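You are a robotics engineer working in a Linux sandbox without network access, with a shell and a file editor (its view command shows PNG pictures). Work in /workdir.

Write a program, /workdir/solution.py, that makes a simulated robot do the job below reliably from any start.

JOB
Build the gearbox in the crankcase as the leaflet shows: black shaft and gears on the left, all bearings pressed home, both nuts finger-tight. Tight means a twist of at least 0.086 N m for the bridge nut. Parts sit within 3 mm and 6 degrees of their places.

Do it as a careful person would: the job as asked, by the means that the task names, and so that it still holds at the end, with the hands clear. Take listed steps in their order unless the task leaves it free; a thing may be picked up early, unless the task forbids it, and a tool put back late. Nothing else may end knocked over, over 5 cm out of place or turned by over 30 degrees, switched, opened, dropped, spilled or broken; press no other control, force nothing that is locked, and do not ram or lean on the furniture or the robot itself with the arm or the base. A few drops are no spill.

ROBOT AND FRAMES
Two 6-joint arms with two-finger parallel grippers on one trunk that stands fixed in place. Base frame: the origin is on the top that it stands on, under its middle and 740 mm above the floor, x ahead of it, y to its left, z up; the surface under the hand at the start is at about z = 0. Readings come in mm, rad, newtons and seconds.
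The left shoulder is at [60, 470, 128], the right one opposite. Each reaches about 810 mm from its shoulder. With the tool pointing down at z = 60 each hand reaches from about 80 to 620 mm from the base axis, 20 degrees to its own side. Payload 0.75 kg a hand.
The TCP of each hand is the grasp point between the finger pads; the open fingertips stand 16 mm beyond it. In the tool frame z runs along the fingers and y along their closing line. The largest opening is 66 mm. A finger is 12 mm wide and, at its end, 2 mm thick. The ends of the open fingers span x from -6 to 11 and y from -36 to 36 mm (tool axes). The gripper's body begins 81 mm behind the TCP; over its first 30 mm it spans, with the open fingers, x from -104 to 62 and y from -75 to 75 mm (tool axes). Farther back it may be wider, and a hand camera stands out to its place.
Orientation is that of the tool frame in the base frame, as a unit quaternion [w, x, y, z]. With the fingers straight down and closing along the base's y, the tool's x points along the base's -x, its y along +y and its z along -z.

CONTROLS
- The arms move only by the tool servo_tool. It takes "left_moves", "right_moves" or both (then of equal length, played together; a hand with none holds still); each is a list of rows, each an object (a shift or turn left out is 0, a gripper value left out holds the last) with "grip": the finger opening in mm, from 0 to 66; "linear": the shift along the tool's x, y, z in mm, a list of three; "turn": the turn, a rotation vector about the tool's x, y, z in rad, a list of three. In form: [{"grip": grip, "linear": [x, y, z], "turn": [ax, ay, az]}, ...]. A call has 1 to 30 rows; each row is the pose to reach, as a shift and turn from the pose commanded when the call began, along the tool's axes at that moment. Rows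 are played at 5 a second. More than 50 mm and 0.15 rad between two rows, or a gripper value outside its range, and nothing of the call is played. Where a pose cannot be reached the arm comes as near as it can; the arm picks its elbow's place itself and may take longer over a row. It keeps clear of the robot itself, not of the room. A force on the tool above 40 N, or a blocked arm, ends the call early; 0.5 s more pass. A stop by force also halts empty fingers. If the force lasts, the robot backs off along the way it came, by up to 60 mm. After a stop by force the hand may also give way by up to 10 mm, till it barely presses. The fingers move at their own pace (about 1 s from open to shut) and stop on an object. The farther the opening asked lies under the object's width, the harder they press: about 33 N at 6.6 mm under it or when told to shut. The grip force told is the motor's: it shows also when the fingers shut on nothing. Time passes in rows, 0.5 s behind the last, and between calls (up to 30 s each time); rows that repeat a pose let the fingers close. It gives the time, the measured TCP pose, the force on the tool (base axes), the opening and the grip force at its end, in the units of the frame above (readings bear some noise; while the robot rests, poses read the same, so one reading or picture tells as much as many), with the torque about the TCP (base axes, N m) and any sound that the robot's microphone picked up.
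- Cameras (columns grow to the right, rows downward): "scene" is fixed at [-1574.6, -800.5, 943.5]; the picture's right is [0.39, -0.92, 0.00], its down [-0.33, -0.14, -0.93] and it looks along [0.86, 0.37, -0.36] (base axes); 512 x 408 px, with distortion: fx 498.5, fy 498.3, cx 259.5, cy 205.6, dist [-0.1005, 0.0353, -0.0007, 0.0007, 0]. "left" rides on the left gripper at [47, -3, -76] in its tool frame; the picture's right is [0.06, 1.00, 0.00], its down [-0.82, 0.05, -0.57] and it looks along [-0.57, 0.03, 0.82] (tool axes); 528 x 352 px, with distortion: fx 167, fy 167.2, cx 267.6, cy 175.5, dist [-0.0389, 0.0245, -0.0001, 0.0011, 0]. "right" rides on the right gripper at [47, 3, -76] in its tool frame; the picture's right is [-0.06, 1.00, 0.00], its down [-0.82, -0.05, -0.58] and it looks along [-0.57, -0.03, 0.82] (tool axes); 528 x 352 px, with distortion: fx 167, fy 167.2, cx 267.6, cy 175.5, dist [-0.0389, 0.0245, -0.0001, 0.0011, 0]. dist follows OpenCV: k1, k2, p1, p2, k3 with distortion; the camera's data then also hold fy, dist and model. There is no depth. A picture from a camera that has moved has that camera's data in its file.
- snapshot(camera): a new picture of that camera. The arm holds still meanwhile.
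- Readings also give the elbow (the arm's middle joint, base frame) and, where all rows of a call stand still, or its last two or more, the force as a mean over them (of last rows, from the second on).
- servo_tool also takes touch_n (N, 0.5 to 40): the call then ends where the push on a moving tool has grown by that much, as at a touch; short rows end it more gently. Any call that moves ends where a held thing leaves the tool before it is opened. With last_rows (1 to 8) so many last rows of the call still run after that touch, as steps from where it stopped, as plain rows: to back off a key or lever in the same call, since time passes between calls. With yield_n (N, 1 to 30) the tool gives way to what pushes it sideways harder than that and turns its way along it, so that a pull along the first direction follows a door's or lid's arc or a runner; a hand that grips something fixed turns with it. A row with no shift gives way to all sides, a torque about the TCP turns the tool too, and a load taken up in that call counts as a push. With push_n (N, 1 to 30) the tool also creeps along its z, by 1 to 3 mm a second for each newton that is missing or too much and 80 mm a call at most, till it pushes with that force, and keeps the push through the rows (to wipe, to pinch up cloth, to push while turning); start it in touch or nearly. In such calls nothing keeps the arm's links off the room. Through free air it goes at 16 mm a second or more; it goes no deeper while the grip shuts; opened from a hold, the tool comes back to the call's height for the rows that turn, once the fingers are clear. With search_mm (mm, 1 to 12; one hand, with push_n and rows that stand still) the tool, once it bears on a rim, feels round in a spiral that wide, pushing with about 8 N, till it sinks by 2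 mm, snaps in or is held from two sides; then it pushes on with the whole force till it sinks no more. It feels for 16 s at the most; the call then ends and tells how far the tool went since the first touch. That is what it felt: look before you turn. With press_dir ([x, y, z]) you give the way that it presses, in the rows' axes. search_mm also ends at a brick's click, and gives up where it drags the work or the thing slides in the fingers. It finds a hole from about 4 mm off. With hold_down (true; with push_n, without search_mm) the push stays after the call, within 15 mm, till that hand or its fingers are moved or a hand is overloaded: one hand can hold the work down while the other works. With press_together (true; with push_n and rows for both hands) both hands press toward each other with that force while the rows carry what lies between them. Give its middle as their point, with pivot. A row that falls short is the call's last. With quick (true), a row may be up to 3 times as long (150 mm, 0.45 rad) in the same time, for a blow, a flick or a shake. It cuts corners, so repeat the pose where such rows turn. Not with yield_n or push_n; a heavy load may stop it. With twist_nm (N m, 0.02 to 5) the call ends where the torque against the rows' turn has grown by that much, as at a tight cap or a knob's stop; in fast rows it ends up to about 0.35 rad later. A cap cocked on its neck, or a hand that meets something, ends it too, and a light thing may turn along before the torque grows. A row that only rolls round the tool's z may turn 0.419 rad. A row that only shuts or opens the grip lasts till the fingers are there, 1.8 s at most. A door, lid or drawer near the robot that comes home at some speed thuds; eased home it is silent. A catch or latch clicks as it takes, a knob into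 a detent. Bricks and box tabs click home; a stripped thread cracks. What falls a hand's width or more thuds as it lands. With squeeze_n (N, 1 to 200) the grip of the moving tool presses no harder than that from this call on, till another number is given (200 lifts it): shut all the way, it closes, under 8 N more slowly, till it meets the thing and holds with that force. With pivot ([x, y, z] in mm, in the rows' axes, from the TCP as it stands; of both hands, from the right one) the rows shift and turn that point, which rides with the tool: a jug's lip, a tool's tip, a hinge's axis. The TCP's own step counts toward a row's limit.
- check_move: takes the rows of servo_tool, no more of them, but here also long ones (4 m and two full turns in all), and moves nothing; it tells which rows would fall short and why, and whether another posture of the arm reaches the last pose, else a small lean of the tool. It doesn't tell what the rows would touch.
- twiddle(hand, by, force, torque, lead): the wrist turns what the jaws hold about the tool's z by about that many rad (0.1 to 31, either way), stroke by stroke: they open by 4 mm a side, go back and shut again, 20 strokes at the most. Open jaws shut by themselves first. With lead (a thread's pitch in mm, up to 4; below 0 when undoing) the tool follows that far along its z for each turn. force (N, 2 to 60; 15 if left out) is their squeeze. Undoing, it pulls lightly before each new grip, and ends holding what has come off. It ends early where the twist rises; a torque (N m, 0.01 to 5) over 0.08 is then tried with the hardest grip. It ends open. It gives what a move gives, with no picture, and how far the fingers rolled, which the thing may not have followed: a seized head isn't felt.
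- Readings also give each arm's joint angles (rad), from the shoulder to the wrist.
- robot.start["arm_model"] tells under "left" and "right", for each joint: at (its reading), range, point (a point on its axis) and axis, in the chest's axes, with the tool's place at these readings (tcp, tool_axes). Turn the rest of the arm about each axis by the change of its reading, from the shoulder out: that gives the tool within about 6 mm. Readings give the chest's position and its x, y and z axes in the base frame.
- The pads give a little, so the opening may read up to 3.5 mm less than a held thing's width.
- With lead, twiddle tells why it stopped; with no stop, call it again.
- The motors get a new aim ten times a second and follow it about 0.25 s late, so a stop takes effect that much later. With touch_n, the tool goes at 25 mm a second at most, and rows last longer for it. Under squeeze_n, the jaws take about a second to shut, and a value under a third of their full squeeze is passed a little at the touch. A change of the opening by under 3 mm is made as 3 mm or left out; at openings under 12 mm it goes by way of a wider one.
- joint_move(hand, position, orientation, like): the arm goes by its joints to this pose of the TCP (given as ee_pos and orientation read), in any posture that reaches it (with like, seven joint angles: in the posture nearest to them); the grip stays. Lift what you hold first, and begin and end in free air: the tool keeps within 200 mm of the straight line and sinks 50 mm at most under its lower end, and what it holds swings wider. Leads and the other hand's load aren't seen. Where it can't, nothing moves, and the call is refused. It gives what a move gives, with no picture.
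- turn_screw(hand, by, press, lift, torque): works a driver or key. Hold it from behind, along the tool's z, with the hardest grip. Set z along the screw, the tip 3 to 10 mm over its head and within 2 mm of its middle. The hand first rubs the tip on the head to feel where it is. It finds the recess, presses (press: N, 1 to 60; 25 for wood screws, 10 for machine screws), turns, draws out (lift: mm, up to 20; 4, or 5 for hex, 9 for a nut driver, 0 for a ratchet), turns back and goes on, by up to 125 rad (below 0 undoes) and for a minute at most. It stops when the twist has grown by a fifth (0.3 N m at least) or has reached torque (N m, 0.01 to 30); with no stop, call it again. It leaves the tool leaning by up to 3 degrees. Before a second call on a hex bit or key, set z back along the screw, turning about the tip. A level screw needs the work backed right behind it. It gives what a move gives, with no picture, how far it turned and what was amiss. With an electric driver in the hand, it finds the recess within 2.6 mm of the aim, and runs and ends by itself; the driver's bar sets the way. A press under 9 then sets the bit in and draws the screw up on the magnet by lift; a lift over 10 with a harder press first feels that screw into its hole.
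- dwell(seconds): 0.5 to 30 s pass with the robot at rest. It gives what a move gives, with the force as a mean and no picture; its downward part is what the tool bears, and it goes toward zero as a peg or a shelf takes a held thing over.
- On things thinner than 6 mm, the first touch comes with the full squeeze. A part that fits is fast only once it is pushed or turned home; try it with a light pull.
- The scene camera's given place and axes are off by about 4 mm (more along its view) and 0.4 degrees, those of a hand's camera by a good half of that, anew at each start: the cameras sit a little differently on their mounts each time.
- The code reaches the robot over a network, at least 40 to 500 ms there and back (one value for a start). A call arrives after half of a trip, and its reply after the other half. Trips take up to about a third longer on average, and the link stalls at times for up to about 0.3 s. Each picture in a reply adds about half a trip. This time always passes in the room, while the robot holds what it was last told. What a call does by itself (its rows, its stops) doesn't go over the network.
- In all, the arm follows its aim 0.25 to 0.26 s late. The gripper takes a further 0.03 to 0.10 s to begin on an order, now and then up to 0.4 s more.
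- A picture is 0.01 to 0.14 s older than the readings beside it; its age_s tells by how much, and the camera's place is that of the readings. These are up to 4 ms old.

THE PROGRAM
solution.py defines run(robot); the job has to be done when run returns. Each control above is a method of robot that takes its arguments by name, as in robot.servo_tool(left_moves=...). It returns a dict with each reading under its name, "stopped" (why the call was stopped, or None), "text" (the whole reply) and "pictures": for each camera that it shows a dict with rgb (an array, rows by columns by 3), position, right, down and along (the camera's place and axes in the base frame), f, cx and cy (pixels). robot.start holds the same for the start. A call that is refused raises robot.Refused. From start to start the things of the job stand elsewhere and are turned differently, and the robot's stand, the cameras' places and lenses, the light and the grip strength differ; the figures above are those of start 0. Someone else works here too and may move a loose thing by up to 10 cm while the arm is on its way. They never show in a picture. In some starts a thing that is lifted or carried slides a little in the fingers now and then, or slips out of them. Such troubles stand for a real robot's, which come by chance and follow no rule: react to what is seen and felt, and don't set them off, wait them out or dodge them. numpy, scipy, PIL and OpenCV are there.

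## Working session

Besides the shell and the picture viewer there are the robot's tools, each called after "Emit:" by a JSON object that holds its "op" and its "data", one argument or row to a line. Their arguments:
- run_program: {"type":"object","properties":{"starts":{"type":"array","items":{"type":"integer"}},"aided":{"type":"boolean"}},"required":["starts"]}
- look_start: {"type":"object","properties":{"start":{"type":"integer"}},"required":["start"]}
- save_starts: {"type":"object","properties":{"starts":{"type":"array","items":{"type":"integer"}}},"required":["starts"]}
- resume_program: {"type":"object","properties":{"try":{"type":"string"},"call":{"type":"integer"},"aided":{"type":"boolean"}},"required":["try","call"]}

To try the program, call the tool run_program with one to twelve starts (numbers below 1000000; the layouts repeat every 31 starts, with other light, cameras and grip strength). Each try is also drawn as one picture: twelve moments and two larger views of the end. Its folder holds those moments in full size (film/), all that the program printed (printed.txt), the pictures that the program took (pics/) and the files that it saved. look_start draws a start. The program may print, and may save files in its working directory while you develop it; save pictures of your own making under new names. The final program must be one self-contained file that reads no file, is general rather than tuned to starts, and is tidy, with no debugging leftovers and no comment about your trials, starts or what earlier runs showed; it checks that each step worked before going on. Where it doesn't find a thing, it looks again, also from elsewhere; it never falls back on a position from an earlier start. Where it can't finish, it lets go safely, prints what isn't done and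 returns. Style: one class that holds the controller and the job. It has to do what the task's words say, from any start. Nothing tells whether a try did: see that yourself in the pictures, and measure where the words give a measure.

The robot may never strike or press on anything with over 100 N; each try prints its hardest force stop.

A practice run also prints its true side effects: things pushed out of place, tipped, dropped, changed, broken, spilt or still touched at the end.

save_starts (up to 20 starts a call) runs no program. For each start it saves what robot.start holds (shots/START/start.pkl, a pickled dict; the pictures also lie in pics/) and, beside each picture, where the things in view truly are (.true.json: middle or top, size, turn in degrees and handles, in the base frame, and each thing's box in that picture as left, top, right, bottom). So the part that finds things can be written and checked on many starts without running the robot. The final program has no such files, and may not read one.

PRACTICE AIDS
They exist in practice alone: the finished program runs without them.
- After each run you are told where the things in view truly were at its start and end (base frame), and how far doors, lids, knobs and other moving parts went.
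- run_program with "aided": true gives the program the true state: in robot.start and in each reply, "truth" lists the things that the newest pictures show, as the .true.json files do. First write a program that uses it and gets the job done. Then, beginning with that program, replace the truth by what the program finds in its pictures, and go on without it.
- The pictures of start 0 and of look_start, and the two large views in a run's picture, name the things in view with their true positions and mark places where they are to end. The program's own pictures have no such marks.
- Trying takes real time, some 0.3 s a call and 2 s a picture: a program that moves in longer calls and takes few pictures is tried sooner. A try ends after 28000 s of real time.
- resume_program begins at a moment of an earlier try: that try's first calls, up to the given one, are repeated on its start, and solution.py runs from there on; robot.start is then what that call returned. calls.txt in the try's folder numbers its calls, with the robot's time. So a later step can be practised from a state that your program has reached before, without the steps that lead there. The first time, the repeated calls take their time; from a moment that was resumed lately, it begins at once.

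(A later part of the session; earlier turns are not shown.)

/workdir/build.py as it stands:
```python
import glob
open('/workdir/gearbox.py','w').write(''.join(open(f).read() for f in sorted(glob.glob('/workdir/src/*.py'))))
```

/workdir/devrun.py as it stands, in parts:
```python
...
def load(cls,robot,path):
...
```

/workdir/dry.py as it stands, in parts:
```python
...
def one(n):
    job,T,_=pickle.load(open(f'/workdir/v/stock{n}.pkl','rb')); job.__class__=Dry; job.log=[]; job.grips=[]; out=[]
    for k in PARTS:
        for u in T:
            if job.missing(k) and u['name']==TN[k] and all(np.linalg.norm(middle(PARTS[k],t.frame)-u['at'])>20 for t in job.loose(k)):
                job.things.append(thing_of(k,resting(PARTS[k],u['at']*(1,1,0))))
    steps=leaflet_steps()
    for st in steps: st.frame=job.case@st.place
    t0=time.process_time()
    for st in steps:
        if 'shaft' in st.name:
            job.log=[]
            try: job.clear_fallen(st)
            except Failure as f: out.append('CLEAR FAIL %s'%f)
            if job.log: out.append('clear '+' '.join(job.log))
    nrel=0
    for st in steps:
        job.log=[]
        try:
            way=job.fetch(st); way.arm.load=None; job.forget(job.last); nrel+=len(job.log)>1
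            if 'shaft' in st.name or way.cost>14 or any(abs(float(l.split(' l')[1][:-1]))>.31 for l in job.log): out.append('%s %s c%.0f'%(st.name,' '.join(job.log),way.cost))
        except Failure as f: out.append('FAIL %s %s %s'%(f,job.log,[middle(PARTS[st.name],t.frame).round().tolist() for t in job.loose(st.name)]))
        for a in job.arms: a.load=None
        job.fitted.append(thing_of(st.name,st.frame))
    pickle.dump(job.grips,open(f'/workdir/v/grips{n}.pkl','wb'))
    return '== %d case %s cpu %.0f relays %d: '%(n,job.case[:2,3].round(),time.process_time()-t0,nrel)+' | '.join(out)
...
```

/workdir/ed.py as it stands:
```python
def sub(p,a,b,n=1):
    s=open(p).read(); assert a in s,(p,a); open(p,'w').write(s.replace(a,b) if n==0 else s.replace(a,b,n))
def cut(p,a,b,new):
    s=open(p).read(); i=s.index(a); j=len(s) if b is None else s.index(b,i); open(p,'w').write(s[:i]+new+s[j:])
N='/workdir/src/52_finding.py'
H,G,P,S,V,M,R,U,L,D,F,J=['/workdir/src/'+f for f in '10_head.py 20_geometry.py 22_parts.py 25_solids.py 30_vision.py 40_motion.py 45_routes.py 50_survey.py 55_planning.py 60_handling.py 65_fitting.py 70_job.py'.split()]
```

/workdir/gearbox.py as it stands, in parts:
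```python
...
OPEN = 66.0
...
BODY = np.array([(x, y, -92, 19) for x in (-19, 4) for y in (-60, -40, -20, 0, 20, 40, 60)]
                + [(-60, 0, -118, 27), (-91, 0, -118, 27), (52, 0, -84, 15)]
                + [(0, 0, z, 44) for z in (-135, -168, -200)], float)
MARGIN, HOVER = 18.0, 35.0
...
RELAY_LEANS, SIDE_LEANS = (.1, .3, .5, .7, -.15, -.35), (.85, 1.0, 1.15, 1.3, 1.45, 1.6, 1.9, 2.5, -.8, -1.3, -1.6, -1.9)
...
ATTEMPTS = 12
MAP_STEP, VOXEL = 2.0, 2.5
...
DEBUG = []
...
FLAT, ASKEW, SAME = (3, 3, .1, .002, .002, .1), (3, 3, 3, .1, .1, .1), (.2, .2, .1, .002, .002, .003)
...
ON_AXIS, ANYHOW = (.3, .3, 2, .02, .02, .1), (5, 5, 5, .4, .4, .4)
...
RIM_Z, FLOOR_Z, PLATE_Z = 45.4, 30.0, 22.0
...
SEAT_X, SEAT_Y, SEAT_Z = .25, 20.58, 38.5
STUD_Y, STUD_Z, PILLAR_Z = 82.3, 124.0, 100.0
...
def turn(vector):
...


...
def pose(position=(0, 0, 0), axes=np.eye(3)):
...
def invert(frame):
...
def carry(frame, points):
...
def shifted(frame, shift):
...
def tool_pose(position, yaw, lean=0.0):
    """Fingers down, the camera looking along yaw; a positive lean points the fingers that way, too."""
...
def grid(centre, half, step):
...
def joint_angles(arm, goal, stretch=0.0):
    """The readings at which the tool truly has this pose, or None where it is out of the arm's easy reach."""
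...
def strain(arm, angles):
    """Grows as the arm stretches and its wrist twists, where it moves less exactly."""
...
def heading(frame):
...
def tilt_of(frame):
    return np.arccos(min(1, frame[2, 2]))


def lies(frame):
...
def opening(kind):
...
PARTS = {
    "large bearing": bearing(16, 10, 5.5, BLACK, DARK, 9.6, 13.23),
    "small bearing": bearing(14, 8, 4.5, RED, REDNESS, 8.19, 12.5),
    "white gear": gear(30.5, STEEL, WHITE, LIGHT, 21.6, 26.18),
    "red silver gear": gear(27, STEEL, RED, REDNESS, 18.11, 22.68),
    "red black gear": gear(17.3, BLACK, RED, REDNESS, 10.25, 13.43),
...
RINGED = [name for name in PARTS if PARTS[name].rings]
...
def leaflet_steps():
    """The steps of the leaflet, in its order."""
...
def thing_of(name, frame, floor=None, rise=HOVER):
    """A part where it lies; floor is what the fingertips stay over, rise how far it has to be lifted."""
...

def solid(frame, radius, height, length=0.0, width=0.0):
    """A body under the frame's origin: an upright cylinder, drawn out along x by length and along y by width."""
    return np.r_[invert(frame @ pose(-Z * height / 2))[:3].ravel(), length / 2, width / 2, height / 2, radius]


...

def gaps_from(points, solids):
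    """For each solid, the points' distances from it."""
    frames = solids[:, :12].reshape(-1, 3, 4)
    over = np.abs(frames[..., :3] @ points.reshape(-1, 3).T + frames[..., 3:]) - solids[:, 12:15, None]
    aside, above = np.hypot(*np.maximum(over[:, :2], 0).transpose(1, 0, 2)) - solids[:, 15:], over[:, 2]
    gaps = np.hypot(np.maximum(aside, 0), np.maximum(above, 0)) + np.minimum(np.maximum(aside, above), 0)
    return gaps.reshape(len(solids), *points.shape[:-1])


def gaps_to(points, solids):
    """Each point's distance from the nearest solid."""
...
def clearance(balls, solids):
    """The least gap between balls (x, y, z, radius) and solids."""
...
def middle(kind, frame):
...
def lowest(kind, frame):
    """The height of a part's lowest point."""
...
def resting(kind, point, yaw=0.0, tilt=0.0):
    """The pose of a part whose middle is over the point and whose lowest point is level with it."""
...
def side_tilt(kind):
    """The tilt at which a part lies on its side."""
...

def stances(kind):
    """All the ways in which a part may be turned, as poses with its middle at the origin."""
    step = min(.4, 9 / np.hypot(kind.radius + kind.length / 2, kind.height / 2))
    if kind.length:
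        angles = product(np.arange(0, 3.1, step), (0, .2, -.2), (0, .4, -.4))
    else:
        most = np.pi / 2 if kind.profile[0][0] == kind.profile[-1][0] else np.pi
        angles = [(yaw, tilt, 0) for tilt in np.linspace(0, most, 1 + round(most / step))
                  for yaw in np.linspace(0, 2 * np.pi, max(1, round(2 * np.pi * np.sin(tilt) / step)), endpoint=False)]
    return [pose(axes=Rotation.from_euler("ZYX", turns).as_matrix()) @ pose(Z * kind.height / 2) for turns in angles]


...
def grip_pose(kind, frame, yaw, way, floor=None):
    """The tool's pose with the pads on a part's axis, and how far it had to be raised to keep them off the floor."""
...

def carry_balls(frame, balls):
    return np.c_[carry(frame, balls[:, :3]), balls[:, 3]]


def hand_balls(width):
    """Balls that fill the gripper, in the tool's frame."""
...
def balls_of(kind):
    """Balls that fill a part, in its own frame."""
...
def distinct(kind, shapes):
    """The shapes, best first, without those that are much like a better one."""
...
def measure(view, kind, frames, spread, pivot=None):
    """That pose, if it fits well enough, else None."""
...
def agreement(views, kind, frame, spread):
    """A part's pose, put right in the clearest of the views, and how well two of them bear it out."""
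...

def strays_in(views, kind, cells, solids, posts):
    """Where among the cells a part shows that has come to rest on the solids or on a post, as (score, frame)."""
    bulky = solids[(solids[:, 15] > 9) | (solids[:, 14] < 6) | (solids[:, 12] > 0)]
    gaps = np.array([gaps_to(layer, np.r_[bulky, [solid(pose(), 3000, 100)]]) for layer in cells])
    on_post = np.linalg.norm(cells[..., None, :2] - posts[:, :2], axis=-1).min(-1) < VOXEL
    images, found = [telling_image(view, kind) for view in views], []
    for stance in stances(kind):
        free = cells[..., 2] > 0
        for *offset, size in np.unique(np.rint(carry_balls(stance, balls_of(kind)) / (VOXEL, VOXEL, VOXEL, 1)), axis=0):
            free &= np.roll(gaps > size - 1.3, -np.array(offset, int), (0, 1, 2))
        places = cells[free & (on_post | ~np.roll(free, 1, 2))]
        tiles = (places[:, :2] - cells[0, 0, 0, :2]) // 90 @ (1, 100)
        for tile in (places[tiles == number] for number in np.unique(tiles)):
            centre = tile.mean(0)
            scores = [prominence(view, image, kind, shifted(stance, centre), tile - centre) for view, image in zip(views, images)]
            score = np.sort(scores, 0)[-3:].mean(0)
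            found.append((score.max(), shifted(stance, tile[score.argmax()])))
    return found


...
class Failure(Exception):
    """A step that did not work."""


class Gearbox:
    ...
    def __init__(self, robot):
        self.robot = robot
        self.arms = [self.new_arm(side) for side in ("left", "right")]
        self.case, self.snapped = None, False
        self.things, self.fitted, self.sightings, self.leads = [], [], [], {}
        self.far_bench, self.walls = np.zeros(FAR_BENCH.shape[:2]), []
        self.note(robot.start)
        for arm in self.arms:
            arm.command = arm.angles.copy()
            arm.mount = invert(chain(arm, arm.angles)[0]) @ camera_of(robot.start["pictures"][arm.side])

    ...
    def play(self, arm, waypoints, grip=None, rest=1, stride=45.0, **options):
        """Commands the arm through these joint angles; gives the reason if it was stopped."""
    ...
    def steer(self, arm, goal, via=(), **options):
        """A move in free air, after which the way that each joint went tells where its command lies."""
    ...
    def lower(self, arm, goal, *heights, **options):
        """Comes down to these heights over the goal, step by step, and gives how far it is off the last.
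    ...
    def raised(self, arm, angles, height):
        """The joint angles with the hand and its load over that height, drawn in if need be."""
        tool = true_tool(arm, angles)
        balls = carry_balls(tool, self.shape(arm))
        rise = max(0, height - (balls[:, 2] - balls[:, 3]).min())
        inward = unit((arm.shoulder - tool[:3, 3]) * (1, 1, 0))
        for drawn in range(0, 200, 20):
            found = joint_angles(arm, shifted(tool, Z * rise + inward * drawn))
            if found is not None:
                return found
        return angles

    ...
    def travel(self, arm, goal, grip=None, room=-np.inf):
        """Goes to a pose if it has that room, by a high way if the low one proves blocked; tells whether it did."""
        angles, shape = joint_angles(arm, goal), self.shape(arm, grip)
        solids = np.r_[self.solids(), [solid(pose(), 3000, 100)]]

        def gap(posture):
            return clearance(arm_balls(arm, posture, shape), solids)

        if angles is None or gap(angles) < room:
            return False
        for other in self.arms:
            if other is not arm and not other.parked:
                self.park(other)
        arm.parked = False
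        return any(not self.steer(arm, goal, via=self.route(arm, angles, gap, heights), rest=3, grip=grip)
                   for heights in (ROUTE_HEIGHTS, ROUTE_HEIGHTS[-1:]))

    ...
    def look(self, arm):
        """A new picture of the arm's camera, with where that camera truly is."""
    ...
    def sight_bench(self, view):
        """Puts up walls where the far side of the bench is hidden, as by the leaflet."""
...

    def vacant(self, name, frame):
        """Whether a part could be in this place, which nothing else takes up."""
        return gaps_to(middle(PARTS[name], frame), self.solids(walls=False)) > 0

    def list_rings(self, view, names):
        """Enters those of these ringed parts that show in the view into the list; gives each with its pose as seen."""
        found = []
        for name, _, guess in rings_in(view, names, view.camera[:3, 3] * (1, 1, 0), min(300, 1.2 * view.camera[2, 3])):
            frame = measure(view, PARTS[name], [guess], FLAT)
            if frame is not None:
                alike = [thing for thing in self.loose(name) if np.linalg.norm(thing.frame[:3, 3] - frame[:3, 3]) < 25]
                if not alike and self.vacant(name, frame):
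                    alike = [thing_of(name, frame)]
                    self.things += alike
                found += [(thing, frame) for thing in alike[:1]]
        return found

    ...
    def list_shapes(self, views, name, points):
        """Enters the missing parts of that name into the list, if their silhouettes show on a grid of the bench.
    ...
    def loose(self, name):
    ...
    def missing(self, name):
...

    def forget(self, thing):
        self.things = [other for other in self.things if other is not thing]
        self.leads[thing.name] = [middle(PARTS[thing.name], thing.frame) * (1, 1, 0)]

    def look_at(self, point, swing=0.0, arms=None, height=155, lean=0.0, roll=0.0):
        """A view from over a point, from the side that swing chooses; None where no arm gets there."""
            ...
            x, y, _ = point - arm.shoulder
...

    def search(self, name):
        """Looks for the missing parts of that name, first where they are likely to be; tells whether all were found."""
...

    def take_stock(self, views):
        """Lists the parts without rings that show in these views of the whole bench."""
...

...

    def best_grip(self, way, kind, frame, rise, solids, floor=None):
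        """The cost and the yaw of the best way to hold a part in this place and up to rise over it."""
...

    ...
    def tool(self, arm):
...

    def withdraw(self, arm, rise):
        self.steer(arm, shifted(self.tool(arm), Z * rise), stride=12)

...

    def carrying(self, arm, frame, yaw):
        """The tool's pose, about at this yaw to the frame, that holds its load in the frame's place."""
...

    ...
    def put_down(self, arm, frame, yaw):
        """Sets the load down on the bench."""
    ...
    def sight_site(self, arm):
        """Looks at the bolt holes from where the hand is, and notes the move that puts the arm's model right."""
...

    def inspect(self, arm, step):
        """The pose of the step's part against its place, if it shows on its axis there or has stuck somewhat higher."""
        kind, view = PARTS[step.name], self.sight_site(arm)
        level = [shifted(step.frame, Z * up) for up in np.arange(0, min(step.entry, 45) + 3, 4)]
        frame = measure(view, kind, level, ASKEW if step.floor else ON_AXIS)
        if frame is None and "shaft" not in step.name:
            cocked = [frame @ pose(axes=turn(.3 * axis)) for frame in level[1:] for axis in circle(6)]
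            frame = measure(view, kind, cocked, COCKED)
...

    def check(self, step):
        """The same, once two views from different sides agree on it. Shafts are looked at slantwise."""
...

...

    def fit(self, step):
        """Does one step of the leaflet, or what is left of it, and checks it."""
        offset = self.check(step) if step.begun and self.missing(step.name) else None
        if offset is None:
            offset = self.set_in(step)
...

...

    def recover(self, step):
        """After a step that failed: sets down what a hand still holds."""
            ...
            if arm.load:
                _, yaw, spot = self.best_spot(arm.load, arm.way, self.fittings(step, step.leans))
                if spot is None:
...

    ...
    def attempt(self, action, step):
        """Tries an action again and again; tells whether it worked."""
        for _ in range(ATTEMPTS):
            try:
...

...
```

```bash
cd /workdir && grep -l "def thing_of" src/*; grep -l "def fingers" src/*; grep -l "def tilt_of" src/*; grep -l "def carry_balls" src/*;  d=$(ls -dt /tmp/bash_jobs.$UID/*/ | sed -n 2p); ls -la $d; grep -l "def way_out" /tmp/bash_jobs.$UID/*/* 2>/dev/null | head
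```

```text
src/25_solids.py
src/25_solids.py
src/20_geometry.py
src/25_solids.py
total 404
drwxr-xr-x 14 agent agent  4096 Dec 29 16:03 .
drwxr-xr-x 22 root  root   4096 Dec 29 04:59 ..
drwxr-xr-x  2 agent agent  4096 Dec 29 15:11 __pycache__
-rw-r--r--  1 agent agent   438 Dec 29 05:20 an1.py
-rw-r--r--  1 agent agent   751 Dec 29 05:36 an10.py
-rw-r--r--  1 agent agent  1036 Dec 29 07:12 an11.py
-rw-r--r--  1 agent agent  1180 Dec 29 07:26 an12.py
-rw-r--r--  1 agent agent   798 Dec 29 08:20 an13.py
-rw-r--r--  1 agent agent   381 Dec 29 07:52 an14.py
-rw-r--r--  1 agent agent   941 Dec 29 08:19 an15.py
-rw-r--r--  1 agent agent   950 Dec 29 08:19 an16.py
-rw-r--r--  1 agent agent   228 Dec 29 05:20 an2.py
-rw-r--r--  1 agent agent  1219 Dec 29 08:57 an20.py
-rw-r--r--  1 agent agent   771 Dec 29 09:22 an21.py
-rw-r--r--  1 agent agent   567 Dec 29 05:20 an3.py
-rw-r--r--  1 agent agent   918 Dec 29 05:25 an4.py
-rw-r--r--  1 agent agent  1115 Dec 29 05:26 an5.py
-rw-r--r--  1 agent agent  1335 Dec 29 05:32 an6.py
-rw-r--r--  1 agent agent  2888 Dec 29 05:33 an7.py
-rw-r--r--  1 agent agent  1161 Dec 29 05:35 an8.py
-rw-r--r--  1 agent agent  2358 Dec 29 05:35 an9.py
-rw-r--r--  1 agent agent  1565 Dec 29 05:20 ba0.py
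-rw-r--r--  1 agent agent  4822 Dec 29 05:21 ba1.py
-rw-r--r--  1 agent agent  1839 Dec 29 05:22 ba2.py
-rw-r--r--  1 agent agent  4034 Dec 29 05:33 ba3.py
-rw-r--r--  1 agent agent   123 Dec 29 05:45 build.py
-rw-r--r--  1 agent agent  4309 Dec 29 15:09 dev.py
-rw-r--r--  1 agent agent  1571 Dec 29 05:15 dev0.py
-rw-r--r--  1 agent agent  1822 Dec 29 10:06 devrun.py
-rw-r--r--  1 agent agent  1966 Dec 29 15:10 drop.py
-rw-r--r--  1 agent agent  2255 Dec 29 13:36 dry.py
-rw-r--r--  1 agent agent   510 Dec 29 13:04 ed.py
-rw-r--r--  1 agent agent  3249 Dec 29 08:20 ex.py
-rw-r--r--  1 agent agent  1226 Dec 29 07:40 exp_bearing.py
-rw-r--r--  1 agent agent 97252 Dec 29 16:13 gearbox.py
-rw-r--r--  1 agent agent  4008 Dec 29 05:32 geo.py
-rwxr-xr-x  1 agent agent   314 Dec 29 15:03 lg.sh
-rw-r--r--  1 agent agent   455 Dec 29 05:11 lst.py
-rw-r--r--  1 agent agent   811 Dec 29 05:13 mont.py
-rw-r--r--  1 agent agent  3774 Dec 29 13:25 off.py
drwxr-xr-x  2 agent agent  4096 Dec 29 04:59 pics
-rw-r--r--  1 agent agent   608 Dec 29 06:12 rd.py
drwxr-xr-x 97 agent agent  4096 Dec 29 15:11 runs
drwxr-xr-x 22 agent agent  4096 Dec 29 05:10 shots
-rw-r--r--  1 agent agent  1127 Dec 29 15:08 slips.py
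-rw-r--r--  1 agent agent   232 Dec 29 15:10 solution.py
drwxr-xr-x  2 agent agent  4096 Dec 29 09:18 src
drwxr-xr-x  2 agent agent  4096 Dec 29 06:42 src_v1
drwxr-xr-x  2 agent agent  4096 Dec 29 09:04 src_v2
drwxr-xr-x  2 agent agent  4096 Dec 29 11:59 src_v3
drwxr-xr-x  2 agent agent  4096 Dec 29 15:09 src_v4
drwxr-xr-x  2 agent agent  4096 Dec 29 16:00 src_v5
-rw-r--r--  1 agent agent  4953 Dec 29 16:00 st.py
-rw-r--r--  1 agent agent  1143 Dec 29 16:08 st2.py
drwxr-xr-x  3 agent agent  4096 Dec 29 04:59 start0
-rw-r--r--  1 agent agent   648 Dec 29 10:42 t.py
-rw-r--r--  1 agent agent   520 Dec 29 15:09 t1.py
-rw-r--r--  1 agent agent   484 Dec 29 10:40 t2.py
-rw-r--r--  1 agent agent   565 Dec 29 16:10 t3.py
-rw-r--r--  1 agent agent   701 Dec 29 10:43 t_board.py
-rw-r--r--  1 agent agent   777 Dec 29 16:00 t_c.py
-rw-r--r--  1 agent agent   616 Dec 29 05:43 t_case.py
-rw-r--r--  1 agent agent   862 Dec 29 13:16 t_case2.py
-rw-r--r--  1 agent agent   701 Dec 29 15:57 t_d.py
-rw-r--r--  1 agent agent  1804 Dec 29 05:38 t_det.py
-rw-r--r--  1 agent agent  2464 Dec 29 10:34 t_good.py
-rw-r--r--  1 agent agent  2522 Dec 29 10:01 t_hand.py
-rw-r--r--  1 agent agent  1965 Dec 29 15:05 t_insp.py
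-rw-r--r--  1 agent agent   845 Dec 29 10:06 t_prof.py
-rw-r--r--  1 agent agent   617 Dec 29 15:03 tx.py
drwxr-xr-x  2 agent agent  4096 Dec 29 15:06 v
-rw-r--r--  1 agent agent  2117 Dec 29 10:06 vw.py
```

```bash
cd /workdir && cat >> ed.py <<'E'
import glob as _g
def _f(a):
    fs=[f for f in sorted(_g.glob('/workdir/src/*.py')) if a in open(f).read()]
    if len(fs)!=1 or open(fs[0]).read().count(a)!=1: print('ANCHOR PROBLEM',len(fs),repr(a[:70])); return None
    return fs[0]
def rep(a,b):
    f=_f(a); f and sub(f,a,b)
def span(a,b,new):
    f=_f(a)
    if f:
        try: cut(f,a,b,new)
        except ValueError: print('END PROBLEM',repr(b))
E
cat > e1.py <<'E'
from ed import *
span("def thing_of","def solid(",'''def thing_of(name, frame, floor=None, rise=HOVER, slant=False):
    """A part where it lies. floor: what the fingertips stay over. rise: how far it has to be lifted.
    slant: whether the hand comes and goes along its own axis, to get under what overhangs."""
    return Record(name=name, frame=frame, floor=floor, rise=rise, slant=slant)


''')
rep("def carry_balls(",'''def offset_of(step, frame):
    """A part's pose against the step's place, or None where it is not on the way into it."""
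    offset = invert(step.frame) @ frame
    return offset if np.hypot(*middle(PARTS[step.name], offset)[:2]) < 3 and -3 < offset[2, 3] < step.entry + 4 else None


def toppled(thing):
    """Whether a part that is to lie flat is on its side or its head."""
    return lies(thing.frame) and "shaft" not in thing.name


def way_out(site, tool):
    """The direction in which a part is lifted from its site."""
    return -tool[:3, 2] / max(.6, -tool[2, 2]) if site.slant else Z


def carry_balls(''')
rep("def stances(kind):",'''def reversible(kind):
    return kind.profile[0][0] == kind.profile[-1][0]


def righted(kind, frame):
    """The same pose of a part, given with the upper face as its top if both are alike, and with a level y axis."""
    centre = pose(middle(kind, frame), frame[:3, :3])
    if reversible(kind) and frame[2, 2] < 0:
        centre = centre @ pose(axes=turn(X * np.pi))
    if not kind.length:
        centre[:3, :3] = turn(Z * np.arctan2(centre[1, 2], centre[0, 2])) @ turn(Y * tilt_of(centre))
    return centre @ pose(Z * kind.height / 2)


def stances(kind):''')
rep("most = np.pi / 2 if kind.profile[0][0] == kind.profile[-1][0] else np.pi","most = np.pi / 2 if reversible(kind) else np.pi")
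rep("def gaps_from(",'''def posts_of(case):
    """The tops of the two shafts and the two studs."""
    return carry(case, [(0, y, STUD_Z) for y in (-STUD_Y, -SEAT_Y, SEAT_Y, STUD_Y)])


def gaps_from(''')
rep("return np.arccos(min(1, frame[2, 2]))","return np.arccos(np.clip(frame[2, 2], -1, 1))")
span("def strays_in(","    bulky =",'''def strays_in(views, kind, point, half, solids, posts):
    """Where within half of a point a part shows that has come to rest on the solids or on a post, as (score, frame)."""
    size = half + np.hypot(kind.radius + kind.length / 2, kind.height / 2)
    cells = grid(point * (1, 1, 0), size, VOXEL)[:, :, None] + Z * np.arange(-10, 165, VOXEL)[:, None]
    within = (np.abs(cells - point)[..., :2].max(-1) < half) & (cells[..., 2] > 0) & (cells[..., 2] < 140)
''')
rep("free = cells[..., 2] > 0\n","free = within.copy()\n")
rep('''    """A step that did not work."""
''','''    """A step that did not work, and how many of its attempts that uses up."""

    def __init__(self, text, weight=1):
        super().__init__(text)
        self.weight = weight
''')
rep("self.things, self.fitted, self.sightings, self.leads = [], [], [], {}","self.things, self.fitted, self.sightings, self.duds, self.leads = [], [], [], [], {}")
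span("    def vacant(","    def list_rings",'''    def doubts(self, name, frame):
        """How often a part was thought to be in this place and was not."""
        return sum(dud == name and np.linalg.norm(middle(PARTS[name], frame) - place) < 10 for dud, place in self.duds)

    def vacant(self, name, frame):
        """Whether a part could be in this place, which nothing else takes up."""
        return gaps_to(middle(PARTS[name], frame), self.solids(walls=False)) > 0 and not self.doubts(name, frame)

''')
span("    def forget(","    def look_at",'''    def forget(self, thing, dud=False):
        """Takes a thing off the list; the search for it will begin at its last place."""
        place = middle(PARTS[thing.name], thing.frame)
        self.things = [other for other in self.things if other is not thing]
        self.leads[thing.name] = [place * (1, 1, 0)]
        self.duds += [(thing.name, place)] * dud

''')
span("    def search(","    def take_stock",'''    def look_round(self, point, heights):
        """Views of a point from all sides, from the first of the heights that has room and as slantwise as can be."""
        views, arms = [], sorted(self.arms, key=lambda arm: np.linalg.norm(point - arm.shoulder))
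        for yaw in np.arange(-2.5, 2.6, 1.25):
            for height, arm, lean in product(heights, arms, (.4, .2, 0, -.25)):
                if self.travel(arm, tool_pose(point, yaw, lean) @ pose(-Z * height), grip=OPEN, room=12):
                    views.append(self.sight_site(arm))
                    break
        return views

    def strays(self, name, point, half, heights, guesses=()):
        """The likeliest poses of a part within half of a point, however it lies there, as (score, frame)."""
        kind, views, fits = PARTS[name], self.look_round(point, heights), []
        if len(views) > 1:
            found = strays_in(views, kind, point, half, self.solids(walls=False), posts_of(self.case))
            for score, frame in [*guesses, *islice(distinct(kind, found), 10)]:
                frame, share = agreement(views, kind, frame, ANYHOW)
                fits.append((share + score / 2, righted(kind, frame)))
                DEBUG.append((name, score, share, frame))
        return [fit for fit in distinct(kind, fits) if self.doubts(name, fit[1]) < 3]

    def examine(self, name, guess):
        """Looks closely at where a part seems to be, and lists it as it lies."""
        kind = PARTS[name]
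        fits = self.strays(name, middle(kind, guess), 18, np.array([70, 110, 150]) + kind.height / 2, [(.7, guess)])
        if not fits or fits[0][0] < 1:
            self.duds.append((name, middle(kind, guess)))
            return
        frame = fits[0][1]
        centre, foot = middle(kind, frame), lowest(kind, frame)
        if tilt_of(frame) < .15 and foot < 3:
            self.things.append(thing_of(name, resting(kind, centre * (1, 1, 0), heading(frame))))
        elif np.linalg.norm((posts_of(self.case) - centre)[:, :2], axis=1).min() < 8:
            self.things.append(thing_of(name, frame, rise=max(20, 140 - foot)))
        else:
            self.things.append(thing_of(name, frame, rise=55, slant=True) if foot > 20 else thing_of(name, frame))

    def scan(self, name, points, swings):
        """Looks from over these points for parts that lie on the bench as they should."""
        views = []
        for point, swing in product(points, swings):
            view = self.missing(name) and self.look_at(point, swing)
            if view:
                views.append(view)
                self.sight_bench(view)
                self.list_rings(view, list(filter(self.missing, RINGED)))
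                if not PARTS[name].rings:
                    known = len(self.things)
                    self.list_shapes(views[-6:], name, grid(point, 260, MAP_STEP))
                    self.things, fresh = self.things[:known], self.things[known:]
                    for thing in fresh:
                        self.examine(name, thing.frame)

    def hunt(self, name, points):
        """Looks round these points for parts that have fallen and lie anyhow."""
        for point in points:
            if self.missing(name):
                for score, frame in self.strays(name, point * (1, 1, 0) + RIM_Z * Z, 125, (140, 170))[:3]:
                    if score > .55 and self.missing(name):
                        self.examine(name, frame)

    def search(self, name):
        """Looks for the missing parts of that name, first where they are likely to be; tells whether all were found."""
        likely, crankcase = self.leads.get(name, []), carry(self.case, 45 * X)
        centre = likely[0] if self.fitted and likely else crankcase

        def bench(step):
            points = [point for point in grid((320, 0, 0), 680, step).reshape(-1, 3) if 70 < point[0] < 600]
            return sorted(points, key=lambda point: np.linalg.norm(point - centre))

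        self.scan(name, likely, (.8, -.8, 2.2))
        self.hunt(name, [point for point in likely if np.linalg.norm(point - crankcase) > 110] + [crankcase] * bool(likely))
        self.scan(name, bench(170), (.8, -.8))
        self.hunt(name, bench(225))
        return not self.missing(name)

''')
span("    def best_grip(",None,'''    def best_grip(self, way, site, solids):
        """The cost and the yaw of the best way to hold a part at a site, and on its way out of there."""
        arm, kind, best = way.arm, PARTS[site.name], (np.inf, None)
        hand = hand_balls(opening(kind))
        for yaw in np.arange(0, 2 * np.pi - .01, np.pi if kind.length or abs(site.frame[2, 2]) < .7 else np.pi / 12):
            goal, lift = grip_pose(kind, site.frame, yaw, way, site.floor)
            if (carry(goal, BODY[:, :3])[:, 2] - BODY[:, 3]).min() < 8:
                continue
            out = way_out(site, goal)
            gap = clearance(np.vstack([carry_balls(shifted(goal, out * up), hand) for up in np.arange(0, site.rise, 15)]), solids)
            cost = 20 / (gap + .5) + way.upright * np.arccos(min(1, -goal[2, 2])) ** 2 + .1 * lift ** 2 if gap > 0 else np.inf
            if cost < best[0]:
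                low, high = (joint_angles(arm, shifted(goal, out * up)) for up in (0, site.rise - lift))
                if low is not None and high is not None:
                    best = min(best, (cost + strain(arm, high), yaw), key=lambda entry: entry[0])
        return best

    def fittings(self, step, leans):
        """The ways to put a part in its place, cheapest first."""
        solids, found = self.solids(), []
        for arm, lean in product(self.arms, leans):
            way = Record(arm=arm, lean=lean, depth=step.depth, upright=step.upright)
            cost, way.yaw = self.best_grip(way, step, solids)
            way.cost, way.upright = 2 * cost, 0
            if way.yaw is not None:
                found.append(way)
        if not found:
            raise Failure(f"the place of the {step.name} is out of reach")
        return sorted(found, key=lambda way: way.cost)

    def best_pick(self, site, ways, solids):
        """Of the ways to fit a part, the one that is best with picking it up at that site: cost, yaw, way."""
        best = (np.inf, None, None)
        for way in ways:
            if way.cost < best[0]:
                cost, yaw = self.best_grip(way, site, solids)
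                best = min(best, (cost + way.cost, yaw, way), key=lambda entry: entry[0])
        return best

    def free_spots(self, thing, giver, taker):
        """Poses on the bench with room for a thing, those that suit both arms first.

        Shafts are laid on their side; a toppled part is turned a good way back, and will fall the rest."""
        kind, solids, found = PARTS[thing.name], self.solids(thing), []
        balls = balls_of(kind)
        tilt = side_tilt(kind) if "shaft" in thing.name or thing.frame[2, 2] < -.6 else .55 * lies(thing.frame)
        for point in grid((270, 0, 0), 420, 30).reshape(-1, 3):
            reaches = [np.linalg.norm((point - arm.shoulder)[:2]) for arm in (giver, taker)]
            if 100 < point[0] < 450 and abs(point[1]) < 430 and 230 < min(reaches) and max(reaches) < 600:
                x, y, _ = point - giver.shoulder if toppled(thing) else taker.shoulder - point
                for yaw in np.arctan2(y, x) + np.array([0, .5, -.5] if kind.length or tilt else [0]):
                    frame = resting(kind, point, yaw, tilt)
                    gap = clearance(carry_balls(frame, balls), solids)
                    if gap > 12:
                        found.append((max(max(reaches), 380) + 2500 / min(gap, 60), frame))
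        return [frame for _, frame in sorted(found, key=lambda entry: entry[0])]

    def best_spot(self, thing, lift, ways):
        """Where to set down a thing that is held that way, to be fitted in one of these if any: cost, yaw, spot."""
        solids, best, tried = self.solids(thing), (np.inf, None, None), 0
        for spot in self.free_spots(thing, lift.arm, (ways or [lift])[0].arm)[:60]:
            site = thing_of(thing.name, spot)
            cost, yaw = self.best_grip(lift, site, solids)
            if cost < best[0] - (ways[0].cost if ways else 0):
                cost += self.best_pick(site, ways, solids)[0] if ways else 0
                best = min(best, (cost, yaw, spot), key=lambda entry: entry[0])
            tried += best[0] < np.inf
            if tried > 10:
                break
        return best

    def relay(self, thing, ways):
        """Brings a thing to a free spot from which it can be fitted in one of these ways, or at least to some spot."""
        solids, picks = self.solids(thing), []
        for arm, lean in product(self.arms, RELAY_LEANS + SIDE_LEANS):
            lift = Record(arm=arm, lean=lean, depth=PARTS[thing.name].depth, upright=3)
            picks.append((*self.best_grip(lift, thing, solids), lift))
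        for onward, (cost, yaw, lift) in product((ways, []), sorted(picks, key=lambda pick: pick[0])):
            if cost < np.inf:
                _, down, spot = self.best_spot(thing, lift, onward)
                if spot is not None:
                    self.take(thing, lift, yaw)
                    self.put_down(lift.arm, spot, down)
                    return
        self.forget(thing, dud=True)
        raise Failure(f"the {thing.name} cannot be reached", 2)

    def fetch(self, step):
        """Takes the step's part into the hand that is to fit it; gives the way to fit it."""
        if not self.search(step.name) and not self.loose(step.name):
            self.duds = []
            raise Failure(f"the {step.name} was not found", ATTEMPTS // 2)
        ways = self.fittings(step, step.leans)
        picks = [(*self.best_pick(thing, ways, self.solids(thing)), thing) for thing in self.loose(step.name)]
        cost, yaw, way, thing = min(picks, key=lambda pick: (lowest(PARTS[step.name], pick[3].frame) < 20, pick[0]))
        if toppled(thing):
            self.relay(thing, [])
            raise Failure(f"the {step.name} had to be turned over")
        if cost > ways[0].cost + step.relay:
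            self.relay(thing, ways)
            cost, yaw, way = self.best_pick(thing, ways, self.solids(thing))
        if way is None:
            raise Failure(f"the {step.name} lies awkwardly")
        self.take(thing, way, yaw)
        return way
''')
span("    def withdraw(","    def carrying",'''    def withdraw(self, arm, rise, way=Z):
        self.steer(arm, shifted(self.tool(arm), way * rise), stride=12)

    def take(self, thing, way, yaw):
        """Picks up a thing that is about where the list has it."""
        arm, kind = way.arm, PARTS[thing.name]
        depth, goal = kind.radius if lies(thing.frame) else way.depth, grip_pose(kind, thing.frame, yaw, way)[0]
        out, rise = way_out(thing, goal), max(thing.rise, depth + 15)
        if not self.travel(arm, shifted(goal, out * rise), grip=opening(kind)):
            raise Failure(f"the way to the {thing.name} is blocked")
        frame = measure(self.look(arm), kind, [thing.frame], FLAT)
        if frame is not None:
            thing.frame, goal = frame, grip_pose(kind, frame, yaw, way, thing.floor)[0]
        elif not (thing.slant or toppled(thing)):
            self.forget(thing, dud=True)
            raise Failure(f"the {thing.name} is not where it was")
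        for height in (*np.arange(depth + 8, thing.rise - 15, 15)[:0:-1], depth + 8, *np.linspace(depth + 2, 0, 2 + int(depth / 15))):
            lag = self.lower(arm, shifted(goal, (out - Z) * height), height)
        if abs(lag[2]) > .8:
            self.lower(arm, goal, 0)
        self.play(arm, [], grip=0, rest=3, squeeze_n=200)
        if not -4.5 < arm.width - kind.width < 1.5 + 3 * toppled(thing):
            self.play(arm, [], grip=opening(kind), rest=2)
            self.withdraw(arm, rise, out)
            self.forget(thing, dud=True)
            raise Failure(f"the {thing.name} was missed")
        arm.load, arm.way, arm.held = thing, way, invert(self.tool(arm)) @ thing.frame
        arm.held[1, 3] = arm.midline
        self.withdraw(arm, thing.rise, out)
        thing.floor, thing.rise, thing.slant = None, HOVER, False

''')
rep('''(1, 1, 0))
        self.withdraw(arm, HOVER)
''','''(1, 1, 0))
        self.withdraw(arm, HOVER)
        if tilt_of(frame) > .1 and "shaft" not in thing.name:
            self.forget(thing)
''')
span("    def inspect(","    def check(",'''    def inspect(self, arm, step):
        """The pose of the step's part against its place, if it shows on its axis there or has stuck somewhat higher."""
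        level = [shifted(step.frame, Z * up) for up in np.arange(0, min(step.entry, 45) + 3, 4)]
        frame = measure(self.sight_site(arm), PARTS[step.name], level, ASKEW if step.floor else ON_AXIS)
        return None if frame is None else offset_of(step, frame)

''')
rep('''    def fit(self, step):
        """Does one step of the leaflet, or what is left of it, and checks it."""
        offset = self.check(step) if step.begun and self.missing(step.name) else None
''','''    def trace(self, step):
        """Finds out where the step's part has got to; gives its offset if that is its place or the way into it."""
        offset = self.check(step)
        if offset is None:
            self.search(step.name)
            for thing in self.loose(step.name):
                if offset_of(step, thing.frame) is not None:
                    self.forget(thing)
                    return offset_of(step, thing.frame)
        return offset

    def fit(self, step):
        """Does one step of the leaflet, or what is left of it, and checks it."""
        offset = self.trace(step) if step.begun and self.missing(step.name) else None
''')
rep("self.best_spot(arm.load, arm.way, self.fittings(step, step.leans))","self.best_spot(arm.load, arm.way, [])")
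rep("    def recover(self, step):","    def recover(self):")
span("        for _ in range(ATTEMPTS):","        return False",'''        used = 0
        while used < ATTEMPTS:
            try:
                self.recover()
                action(step)
                return True
            except Failure as failure:
                used += failure.weight
                print(f"Trouble: {failure}.")
''')
E
python3 e1.py; python3 build.py; grep -c "slant=False, release" gearbox.py; sed -i "s/job.log=\[\]; job.grips/job.duds=[]; [setattr(t,'slant',False) for t in job.things]; job.log=[]; job.grips/" dry.py; tail -3 dry.py; OMP_NUM_THREADS=1 timeout 550 python3 dry.py 2>&1 | cut -c1-330
```

```text
1
    from multiprocessing import Pool
    with Pool(2) as p:
        for o in p.imap(one,[int(a) for a in sys.argv[1:]] or range(20)): print(o,flush=True)
== 0 case [277.  52.] cpu 14 relays 2: clear R:l(475,325 l1.90) | output shaft l(380,290 l0.45) c1 | main shaft l(120,90 l1.00) c6 | spacer l(111,169 l0.00) c16 | bridge r(459,-179 l0.45) c7 | small bearing l(238,307 l0.10) c27 | small bearing l(316,365 l0.10) c25
== 1 case [276. -52.] cpu 18 relays 4: output shaft l(431,72 l0.60) c3 | main shaft l(395,260 l0.60) c3 | red black gear l(140,158 l0.45) c6 | yellow black gear l(180,317 l0.45) c6 | spacer l(432,320 l0.15) c20 | small bearing R:l(282,324 l-0.15) r(120,60 l0.10) c25 | small bearing l(316,124 l0.10) c29
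== 2 case [272. 145.] cpu 15 relays 5: output shaft l(412,324 l0.15) c1 | main shaft l(566,401 l0.60) c4 | white gear l(225,-134 l0.45) c6 | yellow black gear l(111,335 l0.45) c6 | small bearing l(388,587 l0.00) c24 | small bearing l(318,411 l0.00) c24
== 3 case [280. 149.] cpu 17 relays 6: output shaft l(407,272 l0.15) c1 | main shaft l(468,392 l0.15) c2 | spacer R:l(184,426 l-0.35) l(120,240 l0.00) c13 | small bearing l(462,576 l0.00) c25 | small bearing l(384,418 l0.00) c24
== 4 case [275. 152.] cpu 14 relays 3: clear R:l(340,295 l-1.30) | output shaft l(433,245 l0.15) c1 | main shaft l(390,420 l1.00) c6 | red silver gear l(425,-37 l0.45) c11 | red black gear l(148,351 l0.45) c6 | small bearing l(287,433 l0.00) c24 | small bearing l(262,525 l0.00) c24
== 5 case [277.   1.] cpu 11 relays 1: output shaft l(457,82 l0.60) c2 | main shaft l(384,160 l0.30) c3 | spacer l(399,214 l0.15) c20 | spacer l(239,499 l0.00) c16 | small bearing l(396,287 l0.10) c29 | small bearing l(508,361 l0.10) c27
== 6 case [271. -51.] cpu 18 relays 4: output shaft l(432,140 l0.60) c3 | main shaft l(334,129 l0.60) c3 | red black gear l(182,143 l0.45) c6 | yellow black gear l(133,321 l0.45) c6 | spacer R:l(515,344 l0.10) r(150,0 l0.00) c14 | spacer l(157,254 l0.15) c20 | small bearing R:l(338,388 l0.10) r(150,0 l0.10) c25 | small bearing l
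== 7 case [283. 147.] cpu 16 relays 5: output shaft l(413,317 l0.15) c1 | main shaft l(436,383 l0.15) c2 | small bearing l(451,636 l0.00) c25 | small bearing l(330,452 l0.00) c24
== 8 case [272.  52.] cpu 15 relays 3: output shaft l(428,199 l0.45) c1 | main shaft l(483,348 l0.15) c2 | yellow black gear l(170,370 l0.45) c6 | spacer l(402,520 l0.00) c15 | bridge r(502,-231 l0.45) c6 | small bearing l(356,405 l0.10) c26 | small bearing l(286,422 l0.10) c25
== 9 case [277.   3.] cpu 14 relays 2: large bearing l(286,146 l0.20) c14 | output shaft l(400,196 l0.45) c2 | main shaft l(458,233 l0.30) c3 | spacer l(247,344 l0.15) c20 | spacer l(518,265 l0.00) c16 | small bearing l(371,449 l0.10) c29 | small bearing l(320,312 l0.10) c27 | sprocket R:r(194,-449 l-0.35) r(120,-240 l0.00) c6
== 10 case [276.  54.] cpu 15 relays 4: output shaft l(409,227 l0.45) c1 | main shaft l(349,316 l0.15) c2 | spacer l(414,373 l0.00) c15 | spacer R:l(196,508 l-0.35) l(120,240 l0.00) c14 | bridge R:r(546,-193 l0.85) l(150,-30 l0.30) c4 | small bearing l(377,420 l0.10) c26 | small bearing l(285,375 l0.10) c25
== 11 case [274. -46.] cpu 21 relays 5: large bearing l(316,99 l0.20) c15 | output shaft l(393,105 l0.60) c3 | main shaft l(393,176 l0.60) c3 | red black gear l(226,127 l0.45) c6 | yellow black gear l(201,366 l0.45) c6 | blue silver gear R:r(61,-336 l-0.35) r(240,-300 l0.15) c8 | blue black gear l(134,130 l0.45) c6 | spacer R:l(
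== 12 case [274.  99.] cpu 14 relays 4: output shaft l(379,246 l0.15) c1 | main shaft l(514,302 l0.60) c3 | white gear l(199,-147 l0.45) c6 | red silver gear r(398,-112 l0.45) c14 | yellow silver gear l(300,-115 l0.45) c9 | blue silver gear r(169,-255 l0.45) c12 | bridge R:r(503,-247 l0.70) l(150,-30 l0.15) c3 | small bearing l(
== 13 case [274. 151.] cpu 17 relays 5: output shaft l(396,289 l0.00) c1 | main shaft l(404,359 l0.15) c2 | red silver gear R:r(381,95 l0.70) l(120,-60 l0.00) c7 | yellow black gear R:l(116,596 l-0.35) l(300,420 l0.00) c4 | small bearing l(406,544 l0.00) c24 | small bearing l(417,452 l0.00) c24
== 14 case [ 278. -150.] cpu 21 relays 6: large bearing R:l(335,-19 l0.70) r(150,-90 l0.00) c10 | output shaft r(407,36 l0.60) c3 | main shaft l(459,137 l0.75) c6 | small bearing R:l(314,141 l0.10) r(180,30 l0.10) c25 | small bearing R:l(437,197 l0.10) r(180,30 l0.10) c25
== 15 case [226.  97.] cpu 14 relays 3: clear R:l(409,404 l-1.60) | output shaft l(379,234 l0.15) c1 | main shaft l(420,420 l1.00) c6 | blue silver gear r(17,-192 l0.45) c11 | bridge r(310,-423 l0.45) c7 | small bearing l(375,483 l0.10) c25 | small bearing R:l(192,442 l-0.35) l(300,420 l0.00) c24
== 16 case [277. -49.] cpu 13 relays 3: output shaft l(468,32 l0.60) c3 | main shaft l(404,177 l0.60) c3 | red black gear l(150,151 l0.45) c7 | yellow black gear l(151,318 l0.45) c6 | blue black gear l(87,29 l0.45) c6 | spacer R:l(394,278 l0.10) r(150,0 l0.00) c14 | spacer l(187,246 l0.15) c20 | small bearing R:l(229,141 l0.10) 
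== 17 case [272. -53.] cpu 16 relays 5: large bearing l(318,105 l0.00) c14 | output shaft l(403,129 l0.60) c3 | main shaft l(245,162 l0.60) c3 | red black gear l(89,197 l0.45) c6 | yellow black gear l(90,304 l0.45) c6 | spacer R:l(512,74 l0.70) r(120,-90 l0.00) c15 | small bearing R:l(215,272 l-0.15) r(120,60 l0.10) c25 | small 
== 18 case [281.  51.] cpu 11 relays 2: output shaft l(395,253 l0.45) c1 | main shaft l(507,288 l0.30) c2 | spacer l(41,230 l0.00) c16 | bridge r(492,-280 l0.45) c7 | small bearing l(345,436 l0.10) c27 | small bearing l(301,370 l0.10) c25
== 19 case [278. -52.] cpu 14 relays 4: large bearing l(257,110 l0.10) c14 | output shaft l(396,175 l0.60) c3 | main shaft l(560,158 l0.75) c5 | red black gear l(266,169 l0.45) c7 | spacer R:l(568,262 l0.30) r(150,-60 l0.00) c14 | spacer l(147,313 l0.15) c21 | small bearing R:l(464,308 l0.10) r(150,0 l0.10) c25 | small bearing l
```

```bash
cd /workdir && cat > t_g.py <<'E'
from off import *
import sys
def one(a):
    n,name,tilt=a
    job,T,_=pickle.load(open(f'/workdir/v/stock{n}.pkl','rb')); job.__class__=Gearbox; job.duds=[]; job.things=[]
    steps=leaflet_steps()
    for st in steps:
        st.frame=job.case@st.place
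        if st.name==name: break
        job.fitted.append(thing_of(st.name,st.frame))
    kind=PARTS[name]; sol=job.solids(); lines=[f'{name} layout {n} tilt {tilt} case {job.case[:2,3].round()}']; ok=tot=0
    for x in range(84,-50,-12):
        row=''
        for y in range(96,-97,-12):
            fr=resting(kind,carry(job.case,(x,y,FLOOR_Z)),np.random.rand()*6.3,tilt)
            inside=cv2.pointPolygonTest(CASE_WALL.astype(np.float32),(x,y),False)>0
            if not inside or clearance(carry_balls(shifted(fr,Z),balls_of(kind)),sol)<-.5 or (abs(x)<20 and abs(y)<42): row+=' .'; continue
            t=thing_of(name,fr,rise=55,slant=True); c=np.inf
            for arm,lean in product(job.arms,RELAY_LEANS+SIDE_LEANS):
                if c==np.inf: c=job.best_grip(Record(arm=arm,lean=lean,depth=kind.depth,upright=3),t,sol)[0]
            row+=' o' if c<np.inf else ' X'; ok+=c<np.inf; tot+=1
        lines.append(row)
    lines[0]+=' ok %d/%d'%(ok,tot); return lines
if __name__=='__main__':
    from multiprocessing import Pool
    A=[(5,'spacer',0),(5,'small bearing',0),(5,'nut',0),(3,'small bearing',0),(3,'red black gear',0),(3,'large bearing',1.57)]
    with Pool(2) as p: R=p.map(one,A,1)
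    for i in range(0,len(R),3):
        for rows in zip(*R[i:i+3]): print(' | '.join(r.ljust(50)[:60] for r in rows))
E
time OMP_NUM_THREADS=1 timeout 570 python3 t_g.py
```

```text
spacer layout 5 tilt 0 case [277.   1.] ok 46/62   | small bearing layout 5 tilt 0 case [277.   1.] ok 41/56 | nut layout 5 tilt 0 case [277.   1.] ok 64/85     
 . . . . . . . . . . . . . . . . .                 |  . . . . . . . . . . . . . . . . .                 |  . . . o . . . . o . . . . . . . .                
 . . . . . . . . . . . . . . . . .                 |  . . . . . . . . . . . . . . . . .                 |  . . . o o . . o . . . . . . . . .                
 . . . . o o o o . . . . . . . . .                 |  . . . . o o o o . . . . . . . . .                 |  . . . o o o o o . . . . . . . . .                
 . . . o o o o o o . . . . . . . .                 |  . . . o o o o o o . . . . . . . .                 |  . . o o o o o o o o X X X X X . .                
 . X X o o o o o X X o o o o o . .                 |  . . X o o o o o X X X o o o X . .                 |  . X o o o o o o o X o o o o o X .                
 . X X o o . . . X . . . X o o X .                 |  . X X o o . . . . . . . X o o X .                 |  . X o o o o . . X . . X o o o X .                
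 . . . o . . . . . . . . . o . . .                 |  . . . o . . . . . . . . . o . . .                 |  . . . X o . . . . . . . X X . . .                
 . . . o . . . . . . . . . o . . .                 |  . . . . . . . . . . . . . . . . .                 |  . . . o . . . . . . . . . o . . .                
 . . . o . . . . . . . . . o . . .                 |  . . . o . . . . . . . . . o . . .                 |  . . . o o . . . . . . . X o . . .                
 . X o o o . . . X . . . X o o X .                 |  . X o o o . . . . . . . X o o X .                 |  . X o o o o . . X . . o o o o X .                
 . X X o o o o o o o o o o o X . .                 |  . . X o o o o X o o o o o o X . .                 |  . X o o o o o o o o o o o o o X .                
 . . . . . . . . . . . . . . . . .                 |  . . . . . . . . . . . . . . . . .                 |  . . . . . . . . . . . . . . . . .                
small bearing layout 3 tilt 0 case [280. 149.] ok 44/55 | red black gear layout 3 tilt 0 case [280. 149.] ok 33/38 | large bearing layout 3 tilt 1.57 case [280. 149.] ok 52/76
 . . . . . . . . . . . . . . . . .                 |  . . . . . . . . . . . . . . . . .                 |  . . . o . . . . o . . . . . . . .                
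 . . . . . . . . . . . . . . . . .                 |  . . . . . . . . . . . . . . . . .                 |  . . . . o . . X X . . . . . . . .                
 . . . . o o o o . . . . . . . . .                 |  . . . . o o o o . . . . . . . . .                 |  . . . . o o o o . . . . . . . . .                
 . . . o o o o o o . . . . . . . .                 |  . . . o o o o o . . . . . . . . .                 |  . . o o o o o o o . . . . . . . .                
 . . X o o o o o o o o X o o X . .                 |  . . X o o o . o o o o o o o X . .                 |  . . X o o o o o o o o o o o o . .                
 . . X o o . . . . . . . X o o X .                 |  . . . o o . . . . . . . . X . . .                 |  . . o o o o . . o . . . o o o X .                
 . . . o . . . . . . . . . o . . .                 |  . . . . . . . . . . . . . . . . .                 |  . . o o X . . . . . . . o X . . .                
 . . . . . . . . . . . . . . . . .                 |  . . . . . . . . . . . . . . . . .                 |  . . . o . . . . . . . . . o . . .                
 . . . o . . . . . . . . . o . . .                 |  . . . . . . . . . . . . . . . . .                 |  . . . o o . . . . . . . o o . . .                
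 . X o o o . . . . . . . X o o X .                 |  . . . o o . . . . . . . . o . . .                 |  . X o o o . . . o . . . o o X X .                
 . . X o o o o o o o o o o o X . .                 |  . . X o o o . o o o . o o o X . .                 |  . X o X X X X o X X X X o X X . .                
 . . . . . . . . . . . . . . . . .                 |  . . . . . . . . . . . . . . . . .                 |  . . . X . . . X . . X . X . . . .                
real	0m49.890s
user	1m9.766s
sys	0m21.072s
```

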